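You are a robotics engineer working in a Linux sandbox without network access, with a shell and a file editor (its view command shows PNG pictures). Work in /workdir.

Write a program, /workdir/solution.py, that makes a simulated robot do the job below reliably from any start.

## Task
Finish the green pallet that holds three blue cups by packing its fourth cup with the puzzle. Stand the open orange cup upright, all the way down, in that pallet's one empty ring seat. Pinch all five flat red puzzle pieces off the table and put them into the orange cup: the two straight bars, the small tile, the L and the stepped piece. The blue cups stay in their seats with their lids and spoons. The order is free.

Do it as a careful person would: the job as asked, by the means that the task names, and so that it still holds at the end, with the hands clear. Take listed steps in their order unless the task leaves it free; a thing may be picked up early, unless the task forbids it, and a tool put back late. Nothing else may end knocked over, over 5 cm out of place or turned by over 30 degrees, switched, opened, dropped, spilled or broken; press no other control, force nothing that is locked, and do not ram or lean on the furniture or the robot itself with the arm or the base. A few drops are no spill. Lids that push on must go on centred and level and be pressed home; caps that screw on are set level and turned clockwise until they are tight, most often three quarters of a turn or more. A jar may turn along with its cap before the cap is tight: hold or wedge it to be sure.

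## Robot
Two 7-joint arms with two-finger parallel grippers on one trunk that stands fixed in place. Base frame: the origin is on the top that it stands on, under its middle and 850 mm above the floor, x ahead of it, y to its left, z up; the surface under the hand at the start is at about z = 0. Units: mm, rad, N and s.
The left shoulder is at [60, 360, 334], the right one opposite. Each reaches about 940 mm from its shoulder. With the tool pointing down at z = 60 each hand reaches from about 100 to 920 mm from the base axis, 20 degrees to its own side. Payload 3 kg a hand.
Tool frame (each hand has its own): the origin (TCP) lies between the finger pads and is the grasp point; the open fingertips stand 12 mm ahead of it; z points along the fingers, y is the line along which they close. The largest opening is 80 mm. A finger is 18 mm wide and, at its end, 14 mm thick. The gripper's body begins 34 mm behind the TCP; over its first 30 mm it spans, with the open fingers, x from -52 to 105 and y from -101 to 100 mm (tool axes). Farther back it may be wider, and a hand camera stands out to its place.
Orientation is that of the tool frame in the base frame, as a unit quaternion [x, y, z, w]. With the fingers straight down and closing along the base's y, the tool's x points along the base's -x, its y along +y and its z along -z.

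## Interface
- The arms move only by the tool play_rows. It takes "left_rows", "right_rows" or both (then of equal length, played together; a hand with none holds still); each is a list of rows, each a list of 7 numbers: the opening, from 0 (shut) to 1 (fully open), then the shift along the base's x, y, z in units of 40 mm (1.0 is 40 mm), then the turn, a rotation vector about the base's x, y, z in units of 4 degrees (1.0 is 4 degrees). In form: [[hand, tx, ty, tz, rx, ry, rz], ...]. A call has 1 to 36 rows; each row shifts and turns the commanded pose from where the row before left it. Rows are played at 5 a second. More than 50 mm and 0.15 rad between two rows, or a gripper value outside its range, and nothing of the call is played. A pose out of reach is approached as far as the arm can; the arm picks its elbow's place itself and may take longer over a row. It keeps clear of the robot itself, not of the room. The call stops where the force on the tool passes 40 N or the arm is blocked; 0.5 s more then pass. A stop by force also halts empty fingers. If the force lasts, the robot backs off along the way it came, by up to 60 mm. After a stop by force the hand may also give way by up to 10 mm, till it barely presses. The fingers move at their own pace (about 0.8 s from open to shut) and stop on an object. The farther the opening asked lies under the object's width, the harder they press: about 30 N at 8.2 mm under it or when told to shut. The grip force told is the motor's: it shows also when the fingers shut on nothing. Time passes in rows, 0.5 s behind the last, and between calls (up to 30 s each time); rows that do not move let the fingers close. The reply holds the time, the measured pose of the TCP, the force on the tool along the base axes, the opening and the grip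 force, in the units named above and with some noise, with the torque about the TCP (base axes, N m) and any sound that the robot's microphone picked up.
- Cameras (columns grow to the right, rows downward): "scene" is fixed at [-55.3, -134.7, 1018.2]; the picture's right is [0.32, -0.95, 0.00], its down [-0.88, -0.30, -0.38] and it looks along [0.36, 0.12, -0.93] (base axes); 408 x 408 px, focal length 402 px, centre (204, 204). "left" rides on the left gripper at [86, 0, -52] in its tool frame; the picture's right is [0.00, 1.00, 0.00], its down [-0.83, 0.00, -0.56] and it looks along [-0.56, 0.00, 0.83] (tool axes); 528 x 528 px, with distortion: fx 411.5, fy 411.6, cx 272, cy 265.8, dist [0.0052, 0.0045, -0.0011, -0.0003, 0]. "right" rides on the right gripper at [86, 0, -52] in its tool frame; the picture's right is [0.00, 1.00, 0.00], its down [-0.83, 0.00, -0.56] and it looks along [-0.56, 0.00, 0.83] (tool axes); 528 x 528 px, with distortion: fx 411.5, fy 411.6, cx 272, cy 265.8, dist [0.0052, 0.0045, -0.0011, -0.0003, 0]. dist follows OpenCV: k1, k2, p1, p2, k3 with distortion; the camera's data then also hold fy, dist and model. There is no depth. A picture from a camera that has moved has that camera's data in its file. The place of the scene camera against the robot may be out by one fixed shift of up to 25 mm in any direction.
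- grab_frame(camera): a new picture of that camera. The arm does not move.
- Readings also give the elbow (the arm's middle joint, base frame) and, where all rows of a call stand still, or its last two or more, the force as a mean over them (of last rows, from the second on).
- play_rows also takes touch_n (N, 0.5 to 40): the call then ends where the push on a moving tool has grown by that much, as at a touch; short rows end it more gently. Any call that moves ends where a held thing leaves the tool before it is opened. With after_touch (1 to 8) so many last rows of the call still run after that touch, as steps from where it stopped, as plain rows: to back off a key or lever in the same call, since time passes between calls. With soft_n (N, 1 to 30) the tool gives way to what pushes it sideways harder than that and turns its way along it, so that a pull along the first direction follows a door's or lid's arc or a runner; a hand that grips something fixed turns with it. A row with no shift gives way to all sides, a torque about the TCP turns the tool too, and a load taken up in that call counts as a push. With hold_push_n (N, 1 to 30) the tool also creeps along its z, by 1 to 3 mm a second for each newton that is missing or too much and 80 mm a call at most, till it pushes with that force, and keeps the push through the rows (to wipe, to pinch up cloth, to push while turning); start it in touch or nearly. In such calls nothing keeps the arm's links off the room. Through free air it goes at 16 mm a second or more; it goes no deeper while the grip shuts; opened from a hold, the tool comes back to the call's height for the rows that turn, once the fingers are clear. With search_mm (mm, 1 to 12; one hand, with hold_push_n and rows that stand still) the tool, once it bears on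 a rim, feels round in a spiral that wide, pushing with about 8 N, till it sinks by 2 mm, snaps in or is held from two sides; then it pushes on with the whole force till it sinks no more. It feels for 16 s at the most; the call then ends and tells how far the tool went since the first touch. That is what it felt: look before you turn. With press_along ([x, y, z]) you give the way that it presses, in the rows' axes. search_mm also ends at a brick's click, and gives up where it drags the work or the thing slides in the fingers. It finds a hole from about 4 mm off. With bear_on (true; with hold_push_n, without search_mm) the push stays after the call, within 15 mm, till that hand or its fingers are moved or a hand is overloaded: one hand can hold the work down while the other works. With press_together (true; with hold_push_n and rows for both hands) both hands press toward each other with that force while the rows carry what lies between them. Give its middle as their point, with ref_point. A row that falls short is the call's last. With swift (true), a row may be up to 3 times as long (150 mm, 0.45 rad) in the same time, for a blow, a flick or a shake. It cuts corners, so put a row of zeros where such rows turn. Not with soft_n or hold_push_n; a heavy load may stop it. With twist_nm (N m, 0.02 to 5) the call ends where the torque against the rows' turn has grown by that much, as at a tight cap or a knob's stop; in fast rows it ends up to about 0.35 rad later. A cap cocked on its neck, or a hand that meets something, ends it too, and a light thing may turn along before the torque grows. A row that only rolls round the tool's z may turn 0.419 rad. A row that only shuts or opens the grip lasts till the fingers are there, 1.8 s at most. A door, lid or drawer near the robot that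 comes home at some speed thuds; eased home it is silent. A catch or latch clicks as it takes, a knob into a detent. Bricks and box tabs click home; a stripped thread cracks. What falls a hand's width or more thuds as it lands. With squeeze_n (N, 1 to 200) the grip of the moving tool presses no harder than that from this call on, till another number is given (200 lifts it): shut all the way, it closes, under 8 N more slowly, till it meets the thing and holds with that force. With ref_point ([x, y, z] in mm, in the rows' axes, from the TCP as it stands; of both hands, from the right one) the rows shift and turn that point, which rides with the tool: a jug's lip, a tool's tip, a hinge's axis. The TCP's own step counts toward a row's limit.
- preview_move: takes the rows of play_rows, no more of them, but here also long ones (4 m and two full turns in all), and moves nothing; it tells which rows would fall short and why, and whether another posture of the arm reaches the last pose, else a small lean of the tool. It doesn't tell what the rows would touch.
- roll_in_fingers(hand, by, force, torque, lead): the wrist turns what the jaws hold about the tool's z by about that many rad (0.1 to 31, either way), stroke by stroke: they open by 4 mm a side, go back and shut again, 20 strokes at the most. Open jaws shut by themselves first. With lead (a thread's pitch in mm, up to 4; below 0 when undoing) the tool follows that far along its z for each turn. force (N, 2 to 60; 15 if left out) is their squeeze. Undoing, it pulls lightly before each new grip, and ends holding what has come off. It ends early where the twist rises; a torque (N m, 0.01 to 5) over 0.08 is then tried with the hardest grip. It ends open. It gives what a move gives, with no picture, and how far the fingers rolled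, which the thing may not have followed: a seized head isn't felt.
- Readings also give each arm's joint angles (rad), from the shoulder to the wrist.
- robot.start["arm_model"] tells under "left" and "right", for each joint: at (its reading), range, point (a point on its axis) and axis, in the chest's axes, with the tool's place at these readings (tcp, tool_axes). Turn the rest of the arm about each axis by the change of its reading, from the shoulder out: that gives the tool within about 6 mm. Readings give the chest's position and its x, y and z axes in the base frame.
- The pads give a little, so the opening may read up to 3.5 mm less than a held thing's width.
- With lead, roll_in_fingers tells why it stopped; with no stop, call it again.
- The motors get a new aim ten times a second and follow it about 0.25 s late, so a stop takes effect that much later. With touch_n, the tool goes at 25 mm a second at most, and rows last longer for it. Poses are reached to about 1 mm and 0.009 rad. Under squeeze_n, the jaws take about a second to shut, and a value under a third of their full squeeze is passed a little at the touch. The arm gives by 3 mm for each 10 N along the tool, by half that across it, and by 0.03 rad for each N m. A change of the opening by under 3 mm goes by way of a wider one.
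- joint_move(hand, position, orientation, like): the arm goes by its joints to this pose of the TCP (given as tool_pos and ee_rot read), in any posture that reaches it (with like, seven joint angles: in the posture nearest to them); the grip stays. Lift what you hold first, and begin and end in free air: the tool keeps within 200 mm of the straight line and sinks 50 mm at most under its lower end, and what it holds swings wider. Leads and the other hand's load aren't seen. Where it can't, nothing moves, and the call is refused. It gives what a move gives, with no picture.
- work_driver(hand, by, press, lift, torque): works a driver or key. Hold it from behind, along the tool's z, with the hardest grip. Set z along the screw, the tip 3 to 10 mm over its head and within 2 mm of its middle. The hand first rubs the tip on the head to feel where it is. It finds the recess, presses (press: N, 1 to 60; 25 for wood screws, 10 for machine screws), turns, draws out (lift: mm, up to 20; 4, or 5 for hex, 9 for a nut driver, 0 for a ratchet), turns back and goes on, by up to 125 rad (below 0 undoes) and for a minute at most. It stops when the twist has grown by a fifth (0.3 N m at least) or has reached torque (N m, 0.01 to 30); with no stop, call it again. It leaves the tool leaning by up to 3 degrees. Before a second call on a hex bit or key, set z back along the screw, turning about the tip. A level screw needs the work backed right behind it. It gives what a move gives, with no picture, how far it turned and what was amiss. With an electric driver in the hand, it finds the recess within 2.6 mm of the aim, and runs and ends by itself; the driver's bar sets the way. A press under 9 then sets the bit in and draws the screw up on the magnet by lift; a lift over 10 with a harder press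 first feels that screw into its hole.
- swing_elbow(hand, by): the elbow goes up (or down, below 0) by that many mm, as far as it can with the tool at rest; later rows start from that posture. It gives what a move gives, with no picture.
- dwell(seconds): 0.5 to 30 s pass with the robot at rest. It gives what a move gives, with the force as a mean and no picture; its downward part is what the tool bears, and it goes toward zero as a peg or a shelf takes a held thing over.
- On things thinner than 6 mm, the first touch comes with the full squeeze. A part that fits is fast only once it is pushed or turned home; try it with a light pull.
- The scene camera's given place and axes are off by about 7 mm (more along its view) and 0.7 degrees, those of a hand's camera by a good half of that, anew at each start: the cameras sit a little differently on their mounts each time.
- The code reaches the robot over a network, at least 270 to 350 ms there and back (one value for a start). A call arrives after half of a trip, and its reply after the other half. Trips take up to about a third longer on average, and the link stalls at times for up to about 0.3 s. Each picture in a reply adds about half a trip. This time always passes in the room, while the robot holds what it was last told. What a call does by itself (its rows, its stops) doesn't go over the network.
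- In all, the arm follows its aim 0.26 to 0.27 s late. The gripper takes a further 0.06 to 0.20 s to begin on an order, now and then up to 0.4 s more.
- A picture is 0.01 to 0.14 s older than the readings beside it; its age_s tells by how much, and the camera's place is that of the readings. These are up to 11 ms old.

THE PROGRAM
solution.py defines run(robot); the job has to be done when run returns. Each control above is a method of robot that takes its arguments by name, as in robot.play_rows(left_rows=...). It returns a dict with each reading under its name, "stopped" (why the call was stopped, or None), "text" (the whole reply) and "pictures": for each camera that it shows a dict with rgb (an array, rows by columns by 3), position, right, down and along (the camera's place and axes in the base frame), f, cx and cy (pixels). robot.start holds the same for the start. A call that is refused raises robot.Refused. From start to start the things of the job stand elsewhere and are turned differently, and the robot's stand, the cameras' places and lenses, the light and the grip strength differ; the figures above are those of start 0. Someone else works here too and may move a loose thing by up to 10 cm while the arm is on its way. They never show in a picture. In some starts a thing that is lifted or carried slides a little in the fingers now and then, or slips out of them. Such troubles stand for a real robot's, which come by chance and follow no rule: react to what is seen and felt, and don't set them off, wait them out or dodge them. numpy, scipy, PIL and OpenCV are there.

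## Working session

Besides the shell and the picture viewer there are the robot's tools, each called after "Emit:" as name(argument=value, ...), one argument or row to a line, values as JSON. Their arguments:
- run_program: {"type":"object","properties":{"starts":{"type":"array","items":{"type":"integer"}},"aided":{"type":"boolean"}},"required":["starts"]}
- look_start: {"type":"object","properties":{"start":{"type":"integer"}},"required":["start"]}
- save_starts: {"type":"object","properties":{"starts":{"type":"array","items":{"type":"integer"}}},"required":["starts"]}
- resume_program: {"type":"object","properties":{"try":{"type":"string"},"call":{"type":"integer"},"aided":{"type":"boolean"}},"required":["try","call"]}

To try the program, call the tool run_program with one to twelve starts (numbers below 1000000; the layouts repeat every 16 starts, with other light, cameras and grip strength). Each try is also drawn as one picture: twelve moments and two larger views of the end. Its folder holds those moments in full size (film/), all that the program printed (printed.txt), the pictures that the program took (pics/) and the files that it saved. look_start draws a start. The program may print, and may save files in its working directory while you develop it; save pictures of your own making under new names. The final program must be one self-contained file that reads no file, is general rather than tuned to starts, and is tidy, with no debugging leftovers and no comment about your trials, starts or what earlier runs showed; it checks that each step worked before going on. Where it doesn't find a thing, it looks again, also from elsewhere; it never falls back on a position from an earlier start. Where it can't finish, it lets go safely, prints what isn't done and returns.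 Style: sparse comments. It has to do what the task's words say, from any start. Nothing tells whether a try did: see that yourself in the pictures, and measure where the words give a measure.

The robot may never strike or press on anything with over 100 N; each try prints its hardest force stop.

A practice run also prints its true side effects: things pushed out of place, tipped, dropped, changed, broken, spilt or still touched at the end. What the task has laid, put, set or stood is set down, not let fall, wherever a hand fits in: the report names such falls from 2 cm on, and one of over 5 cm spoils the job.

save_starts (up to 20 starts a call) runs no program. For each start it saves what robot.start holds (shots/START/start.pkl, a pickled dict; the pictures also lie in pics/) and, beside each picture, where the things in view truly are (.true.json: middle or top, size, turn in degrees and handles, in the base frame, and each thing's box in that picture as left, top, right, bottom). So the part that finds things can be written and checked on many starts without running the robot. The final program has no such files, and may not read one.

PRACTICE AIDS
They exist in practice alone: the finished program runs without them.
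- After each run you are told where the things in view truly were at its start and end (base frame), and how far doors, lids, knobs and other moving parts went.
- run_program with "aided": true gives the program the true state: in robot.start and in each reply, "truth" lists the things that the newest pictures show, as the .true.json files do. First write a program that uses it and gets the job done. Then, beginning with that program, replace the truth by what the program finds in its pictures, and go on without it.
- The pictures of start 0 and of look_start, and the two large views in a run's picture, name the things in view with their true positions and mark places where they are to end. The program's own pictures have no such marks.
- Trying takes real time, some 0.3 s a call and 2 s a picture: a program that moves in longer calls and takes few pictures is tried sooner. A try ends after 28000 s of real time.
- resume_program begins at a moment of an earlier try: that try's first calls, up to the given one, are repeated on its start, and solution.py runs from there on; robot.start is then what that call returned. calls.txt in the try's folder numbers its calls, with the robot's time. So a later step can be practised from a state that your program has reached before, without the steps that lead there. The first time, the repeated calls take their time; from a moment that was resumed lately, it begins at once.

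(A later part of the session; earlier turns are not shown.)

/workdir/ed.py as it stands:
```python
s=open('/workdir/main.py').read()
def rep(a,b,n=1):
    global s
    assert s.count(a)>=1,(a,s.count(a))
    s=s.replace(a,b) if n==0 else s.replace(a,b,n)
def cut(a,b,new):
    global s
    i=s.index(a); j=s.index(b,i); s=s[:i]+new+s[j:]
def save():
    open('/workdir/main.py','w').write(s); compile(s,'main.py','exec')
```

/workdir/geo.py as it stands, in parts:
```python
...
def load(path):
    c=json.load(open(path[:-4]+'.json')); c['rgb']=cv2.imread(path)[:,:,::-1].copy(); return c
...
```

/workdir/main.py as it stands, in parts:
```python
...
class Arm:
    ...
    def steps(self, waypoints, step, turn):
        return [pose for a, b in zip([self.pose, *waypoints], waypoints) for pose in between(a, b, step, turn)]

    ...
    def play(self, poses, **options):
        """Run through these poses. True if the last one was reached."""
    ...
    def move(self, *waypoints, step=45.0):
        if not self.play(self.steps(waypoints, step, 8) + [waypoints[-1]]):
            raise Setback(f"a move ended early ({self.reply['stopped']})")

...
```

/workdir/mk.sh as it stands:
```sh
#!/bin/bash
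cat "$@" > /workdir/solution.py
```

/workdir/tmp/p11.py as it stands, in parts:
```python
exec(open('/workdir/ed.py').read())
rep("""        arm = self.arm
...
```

View /workdir/tmp/m.png

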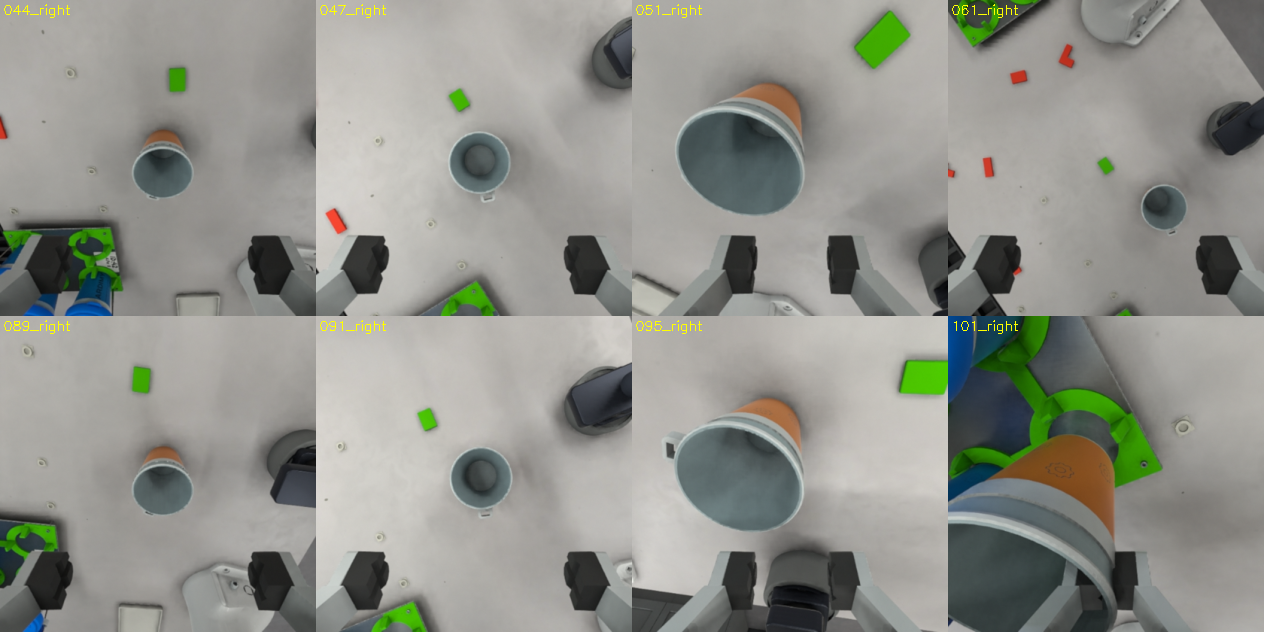

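View /workdir/tmp/m2.png

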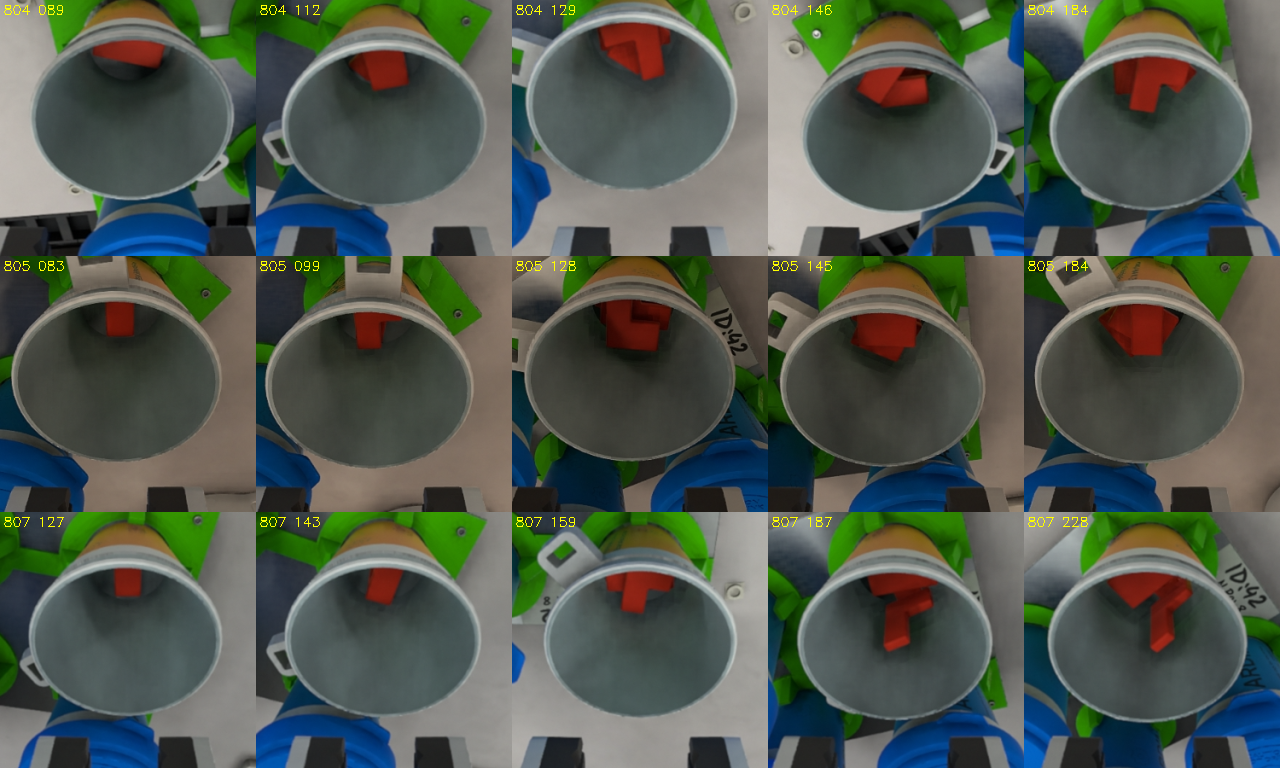

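```bash
cd /workdir; ./mk.sh main.py dev.py
```

```text
(no output)
```

Emit:
run_program(
  starts=[806,811],
  aided=true,
)

```text
start 806: the program ran to its end; ended at 360 s after 153 calls; force stops 0; side effects: none; picture: runs/028_start806/film.png
truly, at the start (base frame, mm): cup middle [404.0, -40.0, 48.0], turned 22.0 degrees; loaded pallet front right seat top [453.0, 245.0, 27.0], turned -90.0 degrees; L-shaped puzzle piece middle [370.0, -383.0, 3.0], turned -73.0 degrees; stepped puzzle piece middle [293.0, -297.0, 3.0], turned -27.0 degrees; puzzle tile middle [587.0, -335.0, 3.0], turned -161.0 degrees; puzzle bar middle [571.0, -142.0, 3.0], turned -138.0 degrees; puzzle bar middle [509.0, -437.0, 3.0], turned 18.0 degrees; coffee spoon middle [596.0, 207.0, 92.0], turned -66.0 degrees; lid stopper middle [555.0, 234.0, 131.0], turned to 0.0 degrees (shut 0.0, open 80.0); cup lid middle [570.0, 248.0, 119.0], turned -54.0 degrees; cup middle [572.0, 239.0, 75.0], turned -54.0 degrees; lid stopper middle [578.0, 340.0, 131.0], turned to 0.0 degrees (shut 0.0, open 80.0); suction tool middle [524.0, -608.0, 60.0], turned -152.0 degrees; cup lid middle [565.0, 353.0, 119.0], turned 74.0 degrees; cup lid middle [451.0, 349.0, 119.0], turned 141.0 degrees; lid stopper middle [459.0, 368.0, 131.0], turned to 0.0 degrees (shut 0.0, open 80.0)
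truly, at the end (base frame, mm): cup middle [459.0, 251.0, 75.0], turned 48.0 degrees; loaded pallet front right seat top [453.0, 245.0, 27.0], turned -90.0 degrees; L-shaped puzzle piece middle [453.0, 255.0, 61.0], turned -24.0 degrees; stepped puzzle piece middle [454.0, 241.0, 40.0], turned 39.0 degrees; puzzle tile middle [449.0, 251.0, 55.0], turned -102.0 degrees; puzzle bar middle [449.0, 248.0, 42.0], turned -123.0 degrees; puzzle bar middle [450.0, 248.0, 50.0], turned 82.0 degrees; lid stopper middle [555.0, 234.0, 131.0], turned to 0.0 degrees (shut 0.0, open 80.0); cup lid middle [570.0, 248.0, 119.0], turned -54.0 degrees; cup lid middle [451.0, 349.0, 119.0], turned 141.0 degrees; lid stopper middle [459.0, 368.0, 131.0], turned to 0.0 degrees (shut 0.0, open 80.0); coffee spoon middle [596.0, 207.0, 92.0], turned -62.0 degrees; lid stopper middle [578.0, 340.0, 131.0], turned to 0.0 degrees (shut 0.0, open 80.0); cup lid middle [565.0, 353.0, 119.0], turned 74.0 degrees; coffee spoon middle [415.0, 382.0, 92.0], turned 133.0 degrees; cup middle [572.0, 239.0, 75.0], turned -54.0 degrees
truly, parts that move: lid stopper turns from 0 (shut) to 80 (open) degrees: 0 at the start, 0 to 0 on the way, 0 at the end; lid stopper turns from 0 (shut) to 80 (open) degrees: 0 at the start, 0 to 0 on the way, 0 at the end; lid stopper turns from 0 (shut) to 80 (open) degrees: 0 at the start, 0 to 0 on the way, 0 at the end; lid stopper turns from 0 (shut) to 80 (open) degrees: 0 at the start, 0 to 0 on the way, 0 at the end
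Done: the cup is seated and holds the five red pieces.

start 811: the program ran to its end; ended at 443 s after 185 calls; force stops 0; side effects: none; picture: runs/028_start811/film.png
truly, at the start (base frame, mm): cup middle [342.0, -169.0, 48.0], turned 88.0 degrees; loaded pallet front right seat top [453.0, 121.0, 27.0], turned -90.0 degrees; L-shaped puzzle piece middle [509.0, -158.0, 3.0], turned 4.0 degrees; stepped puzzle piece middle [664.0, -660.0, -5.0], turned -86.0 degrees; puzzle tile middle [255.0, -285.0, 3.0], turned -101.0 degrees; puzzle bar middle [420.0, -249.0, 3.0], turned -49.0 degrees; puzzle bar middle [556.0, -374.0, 3.0], turned 124.0 degrees; lid stopper middle [555.0, 111.0, 131.0], turned to 0.0 degrees (shut 0.0, open 80.0); coffee spoon middle [596.0, 83.0, 92.0], turned -66.0 degrees; cup lid middle [570.0, 124.0, 119.0], turned -54.0 degrees; suction tool middle [525.0, -558.0, 60.0], turned -152.0 degrees; cup pallet middle [250.0, -555.0, 25.0], turned -90.0 degrees; cup middle [572.0, 115.0, 75.0], turned -54.0 degrees; cup lid middle [565.0, 229.0, 119.0], turned 74.0 degrees; cup lid middle [450.0, 225.0, 119.0], turned 141.0 degrees; cup middle [569.0, 237.0, 75.0], turned 74.0 degrees
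truly, at the end (base frame, mm): cup middle [458.0, 128.0, 75.0], turned 48.0 degrees; loaded pallet front right seat top [453.0, 122.0, 27.0], turned -90.0 degrees; L-shaped puzzle piece middle [452.0, 122.0, 51.0], turned 48.0 degrees; stepped puzzle piece middle [457.0, 118.0, 69.0], turned -39.0 degrees; puzzle tile middle [459.0, 116.0, 59.0], turned -78.0 degrees; puzzle bar middle [461.0, 128.0, 54.0], turned -59.0 degrees; puzzle bar middle [440.0, 132.0, 54.0], turned -119.0 degrees; lid stopper middle [555.0, 111.0, 131.0], turned to 0.0 degrees (shut 0.0, open 80.0); cup lid middle [570.0, 124.0, 119.0], turned -54.0 degrees; cup lid middle [450.0, 225.0, 119.0], turned 141.0 degrees; lid stopper middle [459.0, 244.0, 131.0], turned to 0.0 degrees (shut 0.0, open 80.0); coffee spoon middle [596.0, 83.0, 92.0], turned -62.0 degrees; lid stopper middle [578.0, 216.0, 131.0], turned to 0.0 degrees (shut 0.0, open 80.0); cup lid middle [565.0, 229.0, 119.0], turned 74.0 degrees; coffee spoon middle [415.0, 258.0, 92.0], turned 133.0 degrees; cup middle [572.0, 115.0, 75.0], turned -54.0 degrees
truly, parts that move: lid stopper turns from 0 (shut) to 80 (open) degrees: 0 at the start, 0 to 0 on the way, 0 at the end; lid stopper turns from 0 (shut) to 80 (open) degrees: 0 at the start, 0 to 0 on the way, 0 at the end; lid stopper turns from 0 (shut) to 80 (open) degrees: 0 at the start, 0 to 0 on the way, 0 at the end; lid stopper turns from 0 (shut) to 80 (open) degrees: 0 at the start, 0 to 0 on the way, 0 at the end
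Setback: a move ended early (stopped in row 6 (right hand): the held thing left the tool; the commanded pose is now the measured one)
Done: the cup is seated and holds the five red pieces.
```

```bash
cd /workdir; python3 - <<'EOF'
import glob,json,numpy as np
r='027_start806'
fs=sorted(glob.glob(f'/workdir/runs/{r}/pics/*right.json'))[1:]
L=open(f'/workdir/runs/{r}/calls.txt').read().split('\n')
i=0;out=[];prev=0
for l in L:
    if not l.strip(): continue
    n,t,_,name=l.split()[:4]; t=float(t)
    if name=='grab_frame':
        j=json.load(open(fs[i])); out.append(f"G{fs[i].split('/')[-1][:3]}{[int(v) for v in j['position']]}\n"); i+=1
    else: out.append(f"{n}:{name[:4]}({t-prev:.1f})")
    prev=t
print(' '.join(out))
EOF
grep -n -E "play r" runs/028_start806/log.txt | awk '{print}' | sed -E 's/.*play r ([0-9]+) (\{[^}]*\})? *(\[[^]]*\]) (\[[^]]*\]) F.* q (\[[^]]*\]).*/\3 \4 \5/' | awk -F'[][]' '{split($6,q," "); if (q[4]<0.62||q[4]>2.85||q[6]>3.4||q[6]<0.7||q[7]>2.6||q[7]<-2.6||q[1]>2.5||q[1]<-2.5) print}'
```

```text
1:play(3.8) 2:play(1.1) 3:play(3.2) G005[344, -523, 541]
 5:play(2.4) G007[427, -588, 506]
 7:play(2.6) G010[472, -396, 498]
 9:play(3.0) G012[384, -303, 541]
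 11:play(3.5) G015[447, -204, 502]
 13:play(3.0) G017[365, 8, 450]
 15:play(2.1) G020[312, -58, 512]
 17:play(2.5) G022[187, 36, 494]
 19:play(3.5) G025[249, -90, 539]
 21:play(6.3) G028[452, -200, 403]
 23:play(5.0) G031[418, -519, 378]
 25:play(3.9) G033[583, -393, 419]
 27:play(20.1) G036[399, 134, 452]
 29:play(5.0) G039[395, 160, 292]
 31:play(3.3) G041[345, -212, 370]
 33:play(3.3) G044[387, -53, 421]
 35:prev(1.8) 36:play(5.1) G048[354, -133, 208]
 38:play(5.2) 39:play(3.0) 40:play(2.0) 41:play(3.7) G055[456, 149, 198]
 43:play(1.5) 44:play(5.5) 45:play(1.6) 46:play(2.0) 47:play(4.8) G063[351, 204, 326]
 49:play(3.9) G065[493, 145, 325]
 51:prev(1.0) 52:play(7.8) G069[255, -278, 141]
 54:play(5.7) 55:play(1.2) 56:play(2.3) 57:play(1.0) 58:play(1.8) 59:play(7.4) G078[386, 187, 237]
 61:play(4.6) 62:play(1.6) 63:play(2.0) G083[388, 189, 238]
 65:prev(0.6) 66:play(4.7) G086[427, -465, 114]
 68:play(5.6) 69:play(1.6) 70:play(2.0) 71:play(1.0) 72:play(1.6) 73:play(8.1) 74:play(1.2) G096[439, 162, 238]
 76:play(5.4) 77:play(1.6) 78:play(2.2) G101[439, 160, 237]
 80:prev(0.7) 81:play(3.7) G104[505, -198, 115]
 83:play(5.6) 84:play(1.2) 85:play(2.2) 86:play(1.0) 87:play(1.6) 88:play(5.9) G113[425, 166, 235]
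 90:play(5.4) 91:play(1.8) 92:play(2.2) G117[426, 166, 238]
 94:prev(0.6) 95:play(4.7) G121[505, -363, 115]
 97:play(5.6) 98:play(1.6) 99:play(2.0) 100:play(1.0) 101:play(1.6) 102:play(7.6) 103:play(1.4) 104:play(7.0) 105:play(1.4) 106:play(6.0) 107:play(1.6) 108:play(1.6) 109:prev(0.4) 110:play(5.0) G138[388, -471, 101]
 112:play(5.6) 113:play(1.4) 114:play(2.0) 115:play(1.0) 116:play(1.6) 117:play(8.2) G146[518, 210, 239]
 119:play(4.5) 120:play(1.8) 121:play(1.8) G151[516, 211, 238]
 123:play(1.9) 124:play(5.4) G154[246, -91, 542]
 126:play(3.4) G156[187, 39, 493]
 128:play(2.4) G159[312, -61, 513]
 130:play(2.1) 131:play(1.4) G162[367, 2, 449]
 133:play(2.8) G164[445, -201, 500]
 135:play(3.0) G166[383, -300, 540]
 137:play(3.0) G168[475, -397, 499]
 139:play(2.6) G170[428, -589, 509]
 141:play(2.3) G173[344, -524, 540]
 143:prev(4.7) 144:play(7.2) G176[480, -368, 85]
 146:play(5.6) 147:play(1.4) 148:play(1.3) 149:play(2.0) 150:play(1.0) 151:play(1.6) 152:play(7.6) G185[425, 166, 238]
 154:play(5.3) 155:play(2.3) 156:play(2.0) G190[424, 164, 236]
 158:play(1.9) 159:play(3.4) G193[249, -88, 542]
 161:play(3.5) G195[190, 39, 492]
 163:play(2.4) G197[310, -59, 513]
 165:play(2.0) G199[366, 7, 448]
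 167:play(2.9) 168:play(1.4) G203[449, -200, 500]
 170:play(3.1) G205[381, -302, 540]
 172:play(3.0) 173:play(1.4) G208[471, -399, 502]
 175:play(2.6) G210[427, -587, 509]
 177:play(2.2) G212[344, -525, 538]
 179:play(9.0) G215[355, 205, 329]
 181:play(3.8) G217[494, 144, 324]
 183:play(1.8)
[357.4 -26.5 159.6] [66.1 -0.1 -8. ] [ 0.53  0.    0.33  2.6  -0.27  0.52 -0.06]
[362.5 -27.2  83.4] [66.1 -0.1 -8. ] [ 0.56  0.24  0.24  2.56 -0.56  0.35  0.16]
[362.7 -27.1  83.7] [66.  -0.1 -8. ] [ 0.56  0.24  0.24  2.56 -0.56  0.35  0.16]
[360.7 -25.4 147.9] [66.1 -0.1 -7.7] [ 0.51  0.04  0.34  2.58 -0.3   0.49 -0.04]
[ 316.8 -309.4   66.3] [-26.4  17.8  -0.1] [ 0.13 -0.01  0.04  2.96  0.4   0.48  0.25]
[ 300.6 -301.6   17.2] [-26.9  17.9  -0. ] [0.13 0.21 0.14 2.93 0.67 0.29 0.07]
[ 301.1 -302.    15.4] [-26.9  17.9  -0. ] [0.13 0.22 0.14 2.93 0.67 0.28 0.06]
[ 301.1 -302.    15.4] [-26.9  17.9  -0. ] [0.13 0.22 0.14 2.93 0.67 0.28 0.06]
[ 301.1 -301.4   23.9] [-26.9  17.9  -0. ] [0.14 0.18 0.12 2.94 0.64 0.31 0.1 ]
[ 315.9 -308.    67.7] [-26.3  18.1  -0.1] [ 0.14 -0.01  0.03  2.96  0.4   0.49  0.25]
[ 572.8 -145.    65.5] [41.7 -0.1  0.1] [ 0.15  0.49  0.23  2.18 -0.23  0.48 -0.17]
[ 572.7 -144.6   65.5] [41.7 -0.3  0. ] [ 0.15  0.49  0.23  2.18 -0.23  0.48 -0.17]
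[ 570.8 -141.7   15.3] [41.7 -0.3  0. ] [ 0.19  0.62  0.18  2.15 -0.27  0.4  -0.13]
[ 571.1 -140.6   13. ] [41.7 -0.3  0. ] [ 0.2   0.62  0.18  2.14 -0.27  0.39 -0.13]
[ 571.4 -140.7   13.2] [41.7  0.2 -0.3] [ 0.2   0.62  0.18  2.14 -0.28  0.4  -0.12]
[ 571.1 -140.4   20.2] [41.7  0.2 -0.2] [ 0.2   0.61  0.18  2.15 -0.27  0.41 -0.13]
[ 571.  -141.9   64.6] [41.2  0.3  0.1] [ 0.16  0.5   0.23  2.18 -0.23  0.49 -0.16]
[ 509.1 -437.8   66.5] [18.1  0.1 -0.3] [-0.2   0.29  0.02  2.54 -0.04  0.31 -0.46]
[ 508.6 -436.8   14.5] [18.1  0.1 -0.3] [-0.19  0.45  0.01  2.5  -0.05  0.19 -0.45]
[ 508.3 -436.6   13.1] [18.1  0.1 -0.3] [-0.19  0.46  0.01  2.5  -0.05  0.19 -0.45]
[ 508.3 -436.6   13.4] [18.1  0.1 -0.3] [-0.19  0.45  0.01  2.5  -0.05  0.19 -0.45]
[ 507.6 -436.5   21.2] [18.1  0.1 -0.3] [-0.19  0.43  0.01  2.51 -0.05  0.2  -0.45]
[ 508.6 -437.1   62.8] [18.1 -0.2  0.1] [-0.22  0.3   0.04  2.53 -0.03  0.3  -0.47]
[ 587.9 -331.7   61.7] [19.  -0.1 -0. ] [-0.08  0.44  0.12  2.29 -0.12  0.42 -0.19]
[ 587.9 -331.4   61.8] [19.  -0.2 -0. ] [-0.08  0.44  0.12  2.29 -0.12  0.42 -0.19]
[ 587.4 -334.6   15.9] [19.  -0.1 -0. ] [-0.06  0.56  0.09  2.25 -0.14  0.33 -0.18]
[ 587.1 -334.8   14. ] [19.  -0.2 -0. ] [-0.06  0.56  0.09  2.25 -0.14  0.33 -0.18]
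[ 587.1 -334.8   14.1] [19.  -0.2 -0. ] [-0.06  0.56  0.09  2.25 -0.14  0.33 -0.18]
[ 586.7 -335.8   21.7] [19.  -0.2 -0. ] [-0.07  0.54  0.09  2.26 -0.14  0.34 -0.18]
[ 587.  -335.5   63.8] [19.5  0.1  0.2] [-0.09  0.43  0.12  2.29 -0.12  0.43 -0.21]
[ 361.5 -388.8   62.6] [107.3  -9.   -0.1] [-0.18  0.06  0.14  2.93  0.61  0.25 -2.5 ]
[ 361.6 -388.5   62.5] [107.3  -9.   -0.1] [-0.18  0.06  0.14  2.93  0.6   0.25 -2.5 ]
[ 359.1 -374.4   15.9] [106.9  -9.   -0. ] [-0.32  0.29  0.37  2.87  0.84  0.07 -2.67]
[ 359.1 -374.6   14.5] [106.9  -9.   -0. ] [-0.33  0.3   0.37  2.86  0.84  0.06 -2.68]
[ 359.1 -374.6   14.4] [106.9  -9.   -0. ] [-0.33  0.3   0.37  2.86  0.84  0.06 -2.68]
[ 359.  -373.3   23. ] [106.9  -9.   -0. ] [-0.3   0.26  0.35  2.88  0.82  0.09 -2.65]
[ 361.1 -382.9   62.1] [107.5  -8.9  -0. ] [-0.24  0.06  0.22  2.94  0.6   0.24 -2.48]
```

```bash
cd /workdir; grep -A3 -E ">> put_in_cup" runs/028_start806/log.txt | grep -E "play r" | cut -c1-200; grep -E "play r" runs/028_start806/log.txt | sed -E 's/.*play r ([0-9]+) (\{[^}]*\})? *(\[[^]]*\]) (\[[^]]*\]) F.* q (\[[^]]*\]).*/\3 \4 \5/' | awk -F'[][]' '{split($6,q," "); if (q[4]<1.0) print}' | head -30; python3 - <<'EOF'
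import pickle
s=pickle.load(open('/workdir/shots/16/start.pkl','rb'))
m=s['arm_model']['right']
for j in (m['joints'] if 'joints' in m else m): print(j if not isinstance(j,dict) else j.get('range'))
EOF
```

```text
at
range
point
axis
slides
tcp
tool_axes
```

```bash
cd /workdir; python3 - <<'EOF'
import pickle,re,numpy as np
s=pickle.load(open('/workdir/shots/16/start.pkl','rb'))
print(s['arm_model']['right']['range'])
L=open('/workdir/runs/028_start806/log.txt').read().split('\n')
for l in L:
    if 'play r' in l:
        g=re.findall(r'\[([-\d. ]+)\]',l)
        p=np.array(g[0].split(),float)
        if p[1]>200 and p[2]<260: print(l[:6],g[0],g[1],g[-1])
EOF
```

```text
[[-2.86234, 2.86234], [-1.72788, 1.72788], [-2.86234, 2.86234], [0.10472, 3.03687], [-2.86234, 2.86234], [-0.57596, 3.12414], [-3.64774, 2.07694]]
[ 31   438.3 220.7 219.1 57.  14.  -0.1  0.8   0.75  0.29  1.24 -0.19  1.43  0.09
[ 44   415.8 244.6 144.8 89.8 -0.  -8.1  0.74  0.69  0.38  1.62 -0.49  0.85 -0.21
[ 46   417.2 246.1 145.8 90.3  0.1 -8.5  0.74  0.69  0.38  1.61 -0.5   0.85 -0.22
[ 47   416.5 245.9 111.4 90.3  0.1 -8.5  0.76  0.75  0.36  1.61 -0.52  0.8  -0.19
[ 48   417.3 245.9 111.3 90.3  0.1 -8.5  0.76  0.75  0.36  1.61 -0.52  0.8  -0.19
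[ 49   415.6 246.5 182.3 90.3  0.1 -8.5  0.73  0.64  0.4   1.61 -0.47  0.91 -0.24
[ 62   453.7 246.2 185.6 42.2  0.   0.   0.72  0.73  0.37  1.43 -0.28  1.04  0.41
[ 64   451.5 245.2 124.6 42.1  0.   0.   0.73  0.81  0.34  1.46 -0.3   0.93  0.42
[ 65   451.4 245.2 124.7 42.1  0.   0.   0.73  0.81  0.34  1.46 -0.3   0.93  0.42
[ 66   451.  245.6 187.1 42.2  0.   0.   0.72  0.72  0.36  1.44 -0.27  1.04  0.41
[ 77   452.6 245.7 184.7 71.8 -0.2  0.1  0.67  0.73  0.43  1.44 -0.33  1.04 -0.09
[ 79   453.2 243.5 108.  71.8 -0.2  0.1  0.69  0.84  0.39  1.46 -0.36  0.91 -0.07
[ 80   454.  243.6 107.8 71.8  0.3  0.1  0.69  0.85  0.39  1.45 -0.36  0.93 -0.07
[ 81   454.1 243.5 187.1 72.3  0.2  0.1  0.67  0.73  0.42  1.43 -0.32  1.05 -0.1 
[ 91   455.4 244.7 187.3 82.  -0.4  0.3  0.64  0.74  0.46  1.43 -0.35  1.04 -0.26
[ 92   454.7 244.9 186.4 82.   0.   0.3  0.65  0.75  0.46  1.42 -0.35  1.06 -0.26
[ 94   453.9 244.  108.4 82.   0.   0.3  0.67  0.85  0.42  1.44 -0.39  0.93 -0.23
[ 95   454.1 243.8 108.2 82.   0.2 -0.   0.67  0.85  0.42  1.45 -0.39  0.93 -0.23
[ 96   455.1 243.8 185.3 82.   0.2 -0.   0.65  0.74  0.45  1.43 -0.35  1.05 -0.26
[107   451.4 243.8 186.3 71.9  0.2 -0.3  0.66  0.73  0.45  1.44 -0.35  1.05 -0.07
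[109   454.3 246.6 114.3 71.9  0.2  0.1  0.68  0.85  0.41  1.43 -0.38  0.95 -0.07
[110   454.3 246.6 114.1 71.9  0.2  0.1  0.68  0.85  0.41  1.43 -0.38  0.95 -0.07
[111   454.1 246.  186.5 72.3 -0.1  0.1  0.66  0.74  0.45  1.42 -0.34  1.05 -0.09
[122   443.6 248.4 187.6 161.8   0.1  -0.   0.61  0.75  0.53  1.44 -0.41  1.06 -1.6 
[124   440.3 249.8 129.6 161.8   0.1  -0.   0.63  0.83  0.5   1.46 -0.45  0.96 -1.57
[125   440.3 249.9 129.7 161.8   0.1  -0.   0.63  0.83  0.5   1.46 -0.45  0.97 -1.57
[126   440.9 249.9 186.8 161.8   0.1  -0.   0.61  0.75  0.53  1.44 -0.41  1.06 -1.59
```

```bash
cd /workdir; cat > solution.py <<'EOF'
def run(robot):
    print(robot.start["text"][:1500])
EOF
```

```text
(no output)
```

Emit:
resume_program(
  try="027_start806",
  call=102,
)

```text
start 806: the program ran to its end; ended at 250 s after 0 calls; force stops 0; side effects: tile is still touched; picture: runs/029_start806/film.png
truly, at the start (base frame, mm): cup middle [404.0, -40.0, 48.0], turned 22.0 degrees; loaded pallet front right seat top [453.0, 245.0, 27.0], turned -90.0 degrees; L-shaped puzzle piece middle [370.0, -383.0, 3.0], turned -73.0 degrees; stepped puzzle piece middle [293.0, -297.0, 3.0], turned -27.0 degrees; puzzle tile middle [587.0, -335.0, 3.0], turned -161.0 degrees; puzzle bar middle [571.0, -142.0, 3.0], turned -138.0 degrees; puzzle bar middle [509.0, -437.0, 3.0], turned 18.0 degrees; coffee spoon middle [596.0, 207.0, 92.0], turned -66.0 degrees; lid stopper middle [555.0, 234.0, 131.0], turned to 0.0 degrees (shut 0.0, open 80.0); cup lid middle [570.0, 248.0, 119.0], turned -54.0 degrees; cup middle [572.0, 239.0, 75.0], turned -54.0 degrees; lid stopper middle [578.0, 340.0, 131.0], turned to 0.0 degrees (shut 0.0, open 80.0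); suction tool middle [524.0, -608.0, 60.0], turned -152.0 degrees; cup lid middle [565.0, 353.0, 119.0], turned 74.0 degrees; cup lid middle [451.0, 349.0, 119.0], turned 141.0 degrees; lid stopper middle [459.0, 368.0, 131.0], turned to 0.0 degrees (shut 0.0, open 80.0)
truly, at the end (base frame, mm): cup middle [459.0, 253.0, 75.0], turned 47.0 degrees; loaded pallet front right seat top [453.0, 245.0, 27.0], turned -90.0 degrees; L-shaped puzzle piece middle [370.0, -383.0, 3.0], turned -73.0 degrees; stepped puzzle piece middle [454.0, 246.0, 38.0], turned 39.0 degrees; puzzle tile middle [454.0, 246.0, 181.0], turned -108.0 degrees; puzzle bar middle [451.0, 250.0, 49.0], turned -111.0 degrees; puzzle bar middle [449.0, 249.0, 42.0], turned 63.0 degrees; lid stopper middle [555.0, 234.0, 131.0], turned to 0.0 degrees (shut 0.0, open 80.0); cup lid middle [451.0, 349.0, 119.0], turned 141.0 degrees; cup lid middle [570.0, 248.0, 119.0], turned -54.0 degrees; cup middle [446.0, 357.0, 75.0], turned 141.0 degrees; coffee spoon middle [415.0, 382.0, 92.0], turned 132.0 degrees; cup middle [572.0, 239.0, 75.0], turned -54.0 degrees; lid stopper middle [578.0, 340.0, 131.0], turned to 0.0 degrees (shut 0.0, open 80.0); coffee spoon middle [596.0, 207.0, 92.0], turned -63.0 degrees; cup lid middle [565.0, 353.0, 119.0], turned 74.0 degrees
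truly, parts that move: lid stopper turns from 0 (shut) to 80 (open) degrees: 0 at the start, 0 to 0 on the way, 0 at the end; lid stopper turns from 0 (shut) to 80 (open) degrees: 0 at the start, 0 to 0 on the way, 0 at the end; lid stopper turns from 0 (shut) to 80 (open) degrees: 0 at the start, 0 to 0 on the way, 0 at the end; lid stopper turns from 0 (shut) to 80 (open) degrees: 0 at the start, 0 to 0 on the way, 0 at the end
time_s: 250.2
left_tool_pos: [257.6, 380.6, 790.2]
left_ee_rot: [0.0, 1.0, 0.0, 0.0]
left_contact_force: [0.3, -0.2, 0.2]
left_mean force: [-0.15, 0.22, -0.03]
left_torque: [-0.01, 0.0, 0.0]
left_finger_gap: 79.9
left_gripper_force: 0.1
left_joint angles: [0.403, -0.511, -0.182, 1.192, -0.138, 2.45, 0.14]
left_elbow: [-10.0, 408.1, 648.3]
right_tool_pos: [453.8, 246.6, 191.8]
right_ee_rot: [-0.587, 0.809, -0.001, -0.001]
right_contact_force: [-0.1, 1.1, 0.0]
right_mean force: [-0.06, -0.12, -0.02]
right_torque: [0.01, -0.02, -0.05]
right_finger_gap: 23.1
right_gripper_force: 22.8
right_joint angles: [0.752, 0.714, 0.323, 1.419, -0.241, 1.051, -0.133]
right_elbow: [235.1, -160.5, 522.3]
right joints allow a turn about the tool's z of: [2.443, -3.84]
chest position: [-0.0, 0.1, 334.2]
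chest axes: [[1.0, 0.0, 0.0], [0.0, 1.0, 0.0], [0.0, 0.0, 1.0]]
```

```bash
cd /workdir; cat > tmp/p12.py <<'EOF'
exec(open('/workdir/ed.py').read())
rep("""        if not self.play(self.steps(waypoints, step, 8) + [waypoints[-1]]):
            raise Setback""", """        goal = waypoints[-1]
        arrived = self.play(self.steps(waypoints, step, 8) + [goal])
        if not arrived and not self.reply["stopped"] and np.abs(self.pose - goal).max() < 10:
            arrived = self.play(self.steps([goal], step, 8) + [goal])
        if not arrived:
            raise Setback""")
save()
EOF
python3 tmp/p12.py; ./mk.sh main.py; cp main.py tmp/main_v030.py; diff tmp/main_v027.py solution.py
```

```text
802c802,806
<         if not self.play(self.steps(waypoints, step, 8) + [waypoints[-1]]):
---
>         goal = waypoints[-1]
>         arrived = self.play(self.steps(waypoints, step, 8) + [goal])
>         if not arrived and not self.reply["stopped"] and np.abs(self.pose - goal).max() < 10:
>             arrived = self.play(self.steps([goal], step, 8) + [goal])
>         if not arrived:
```

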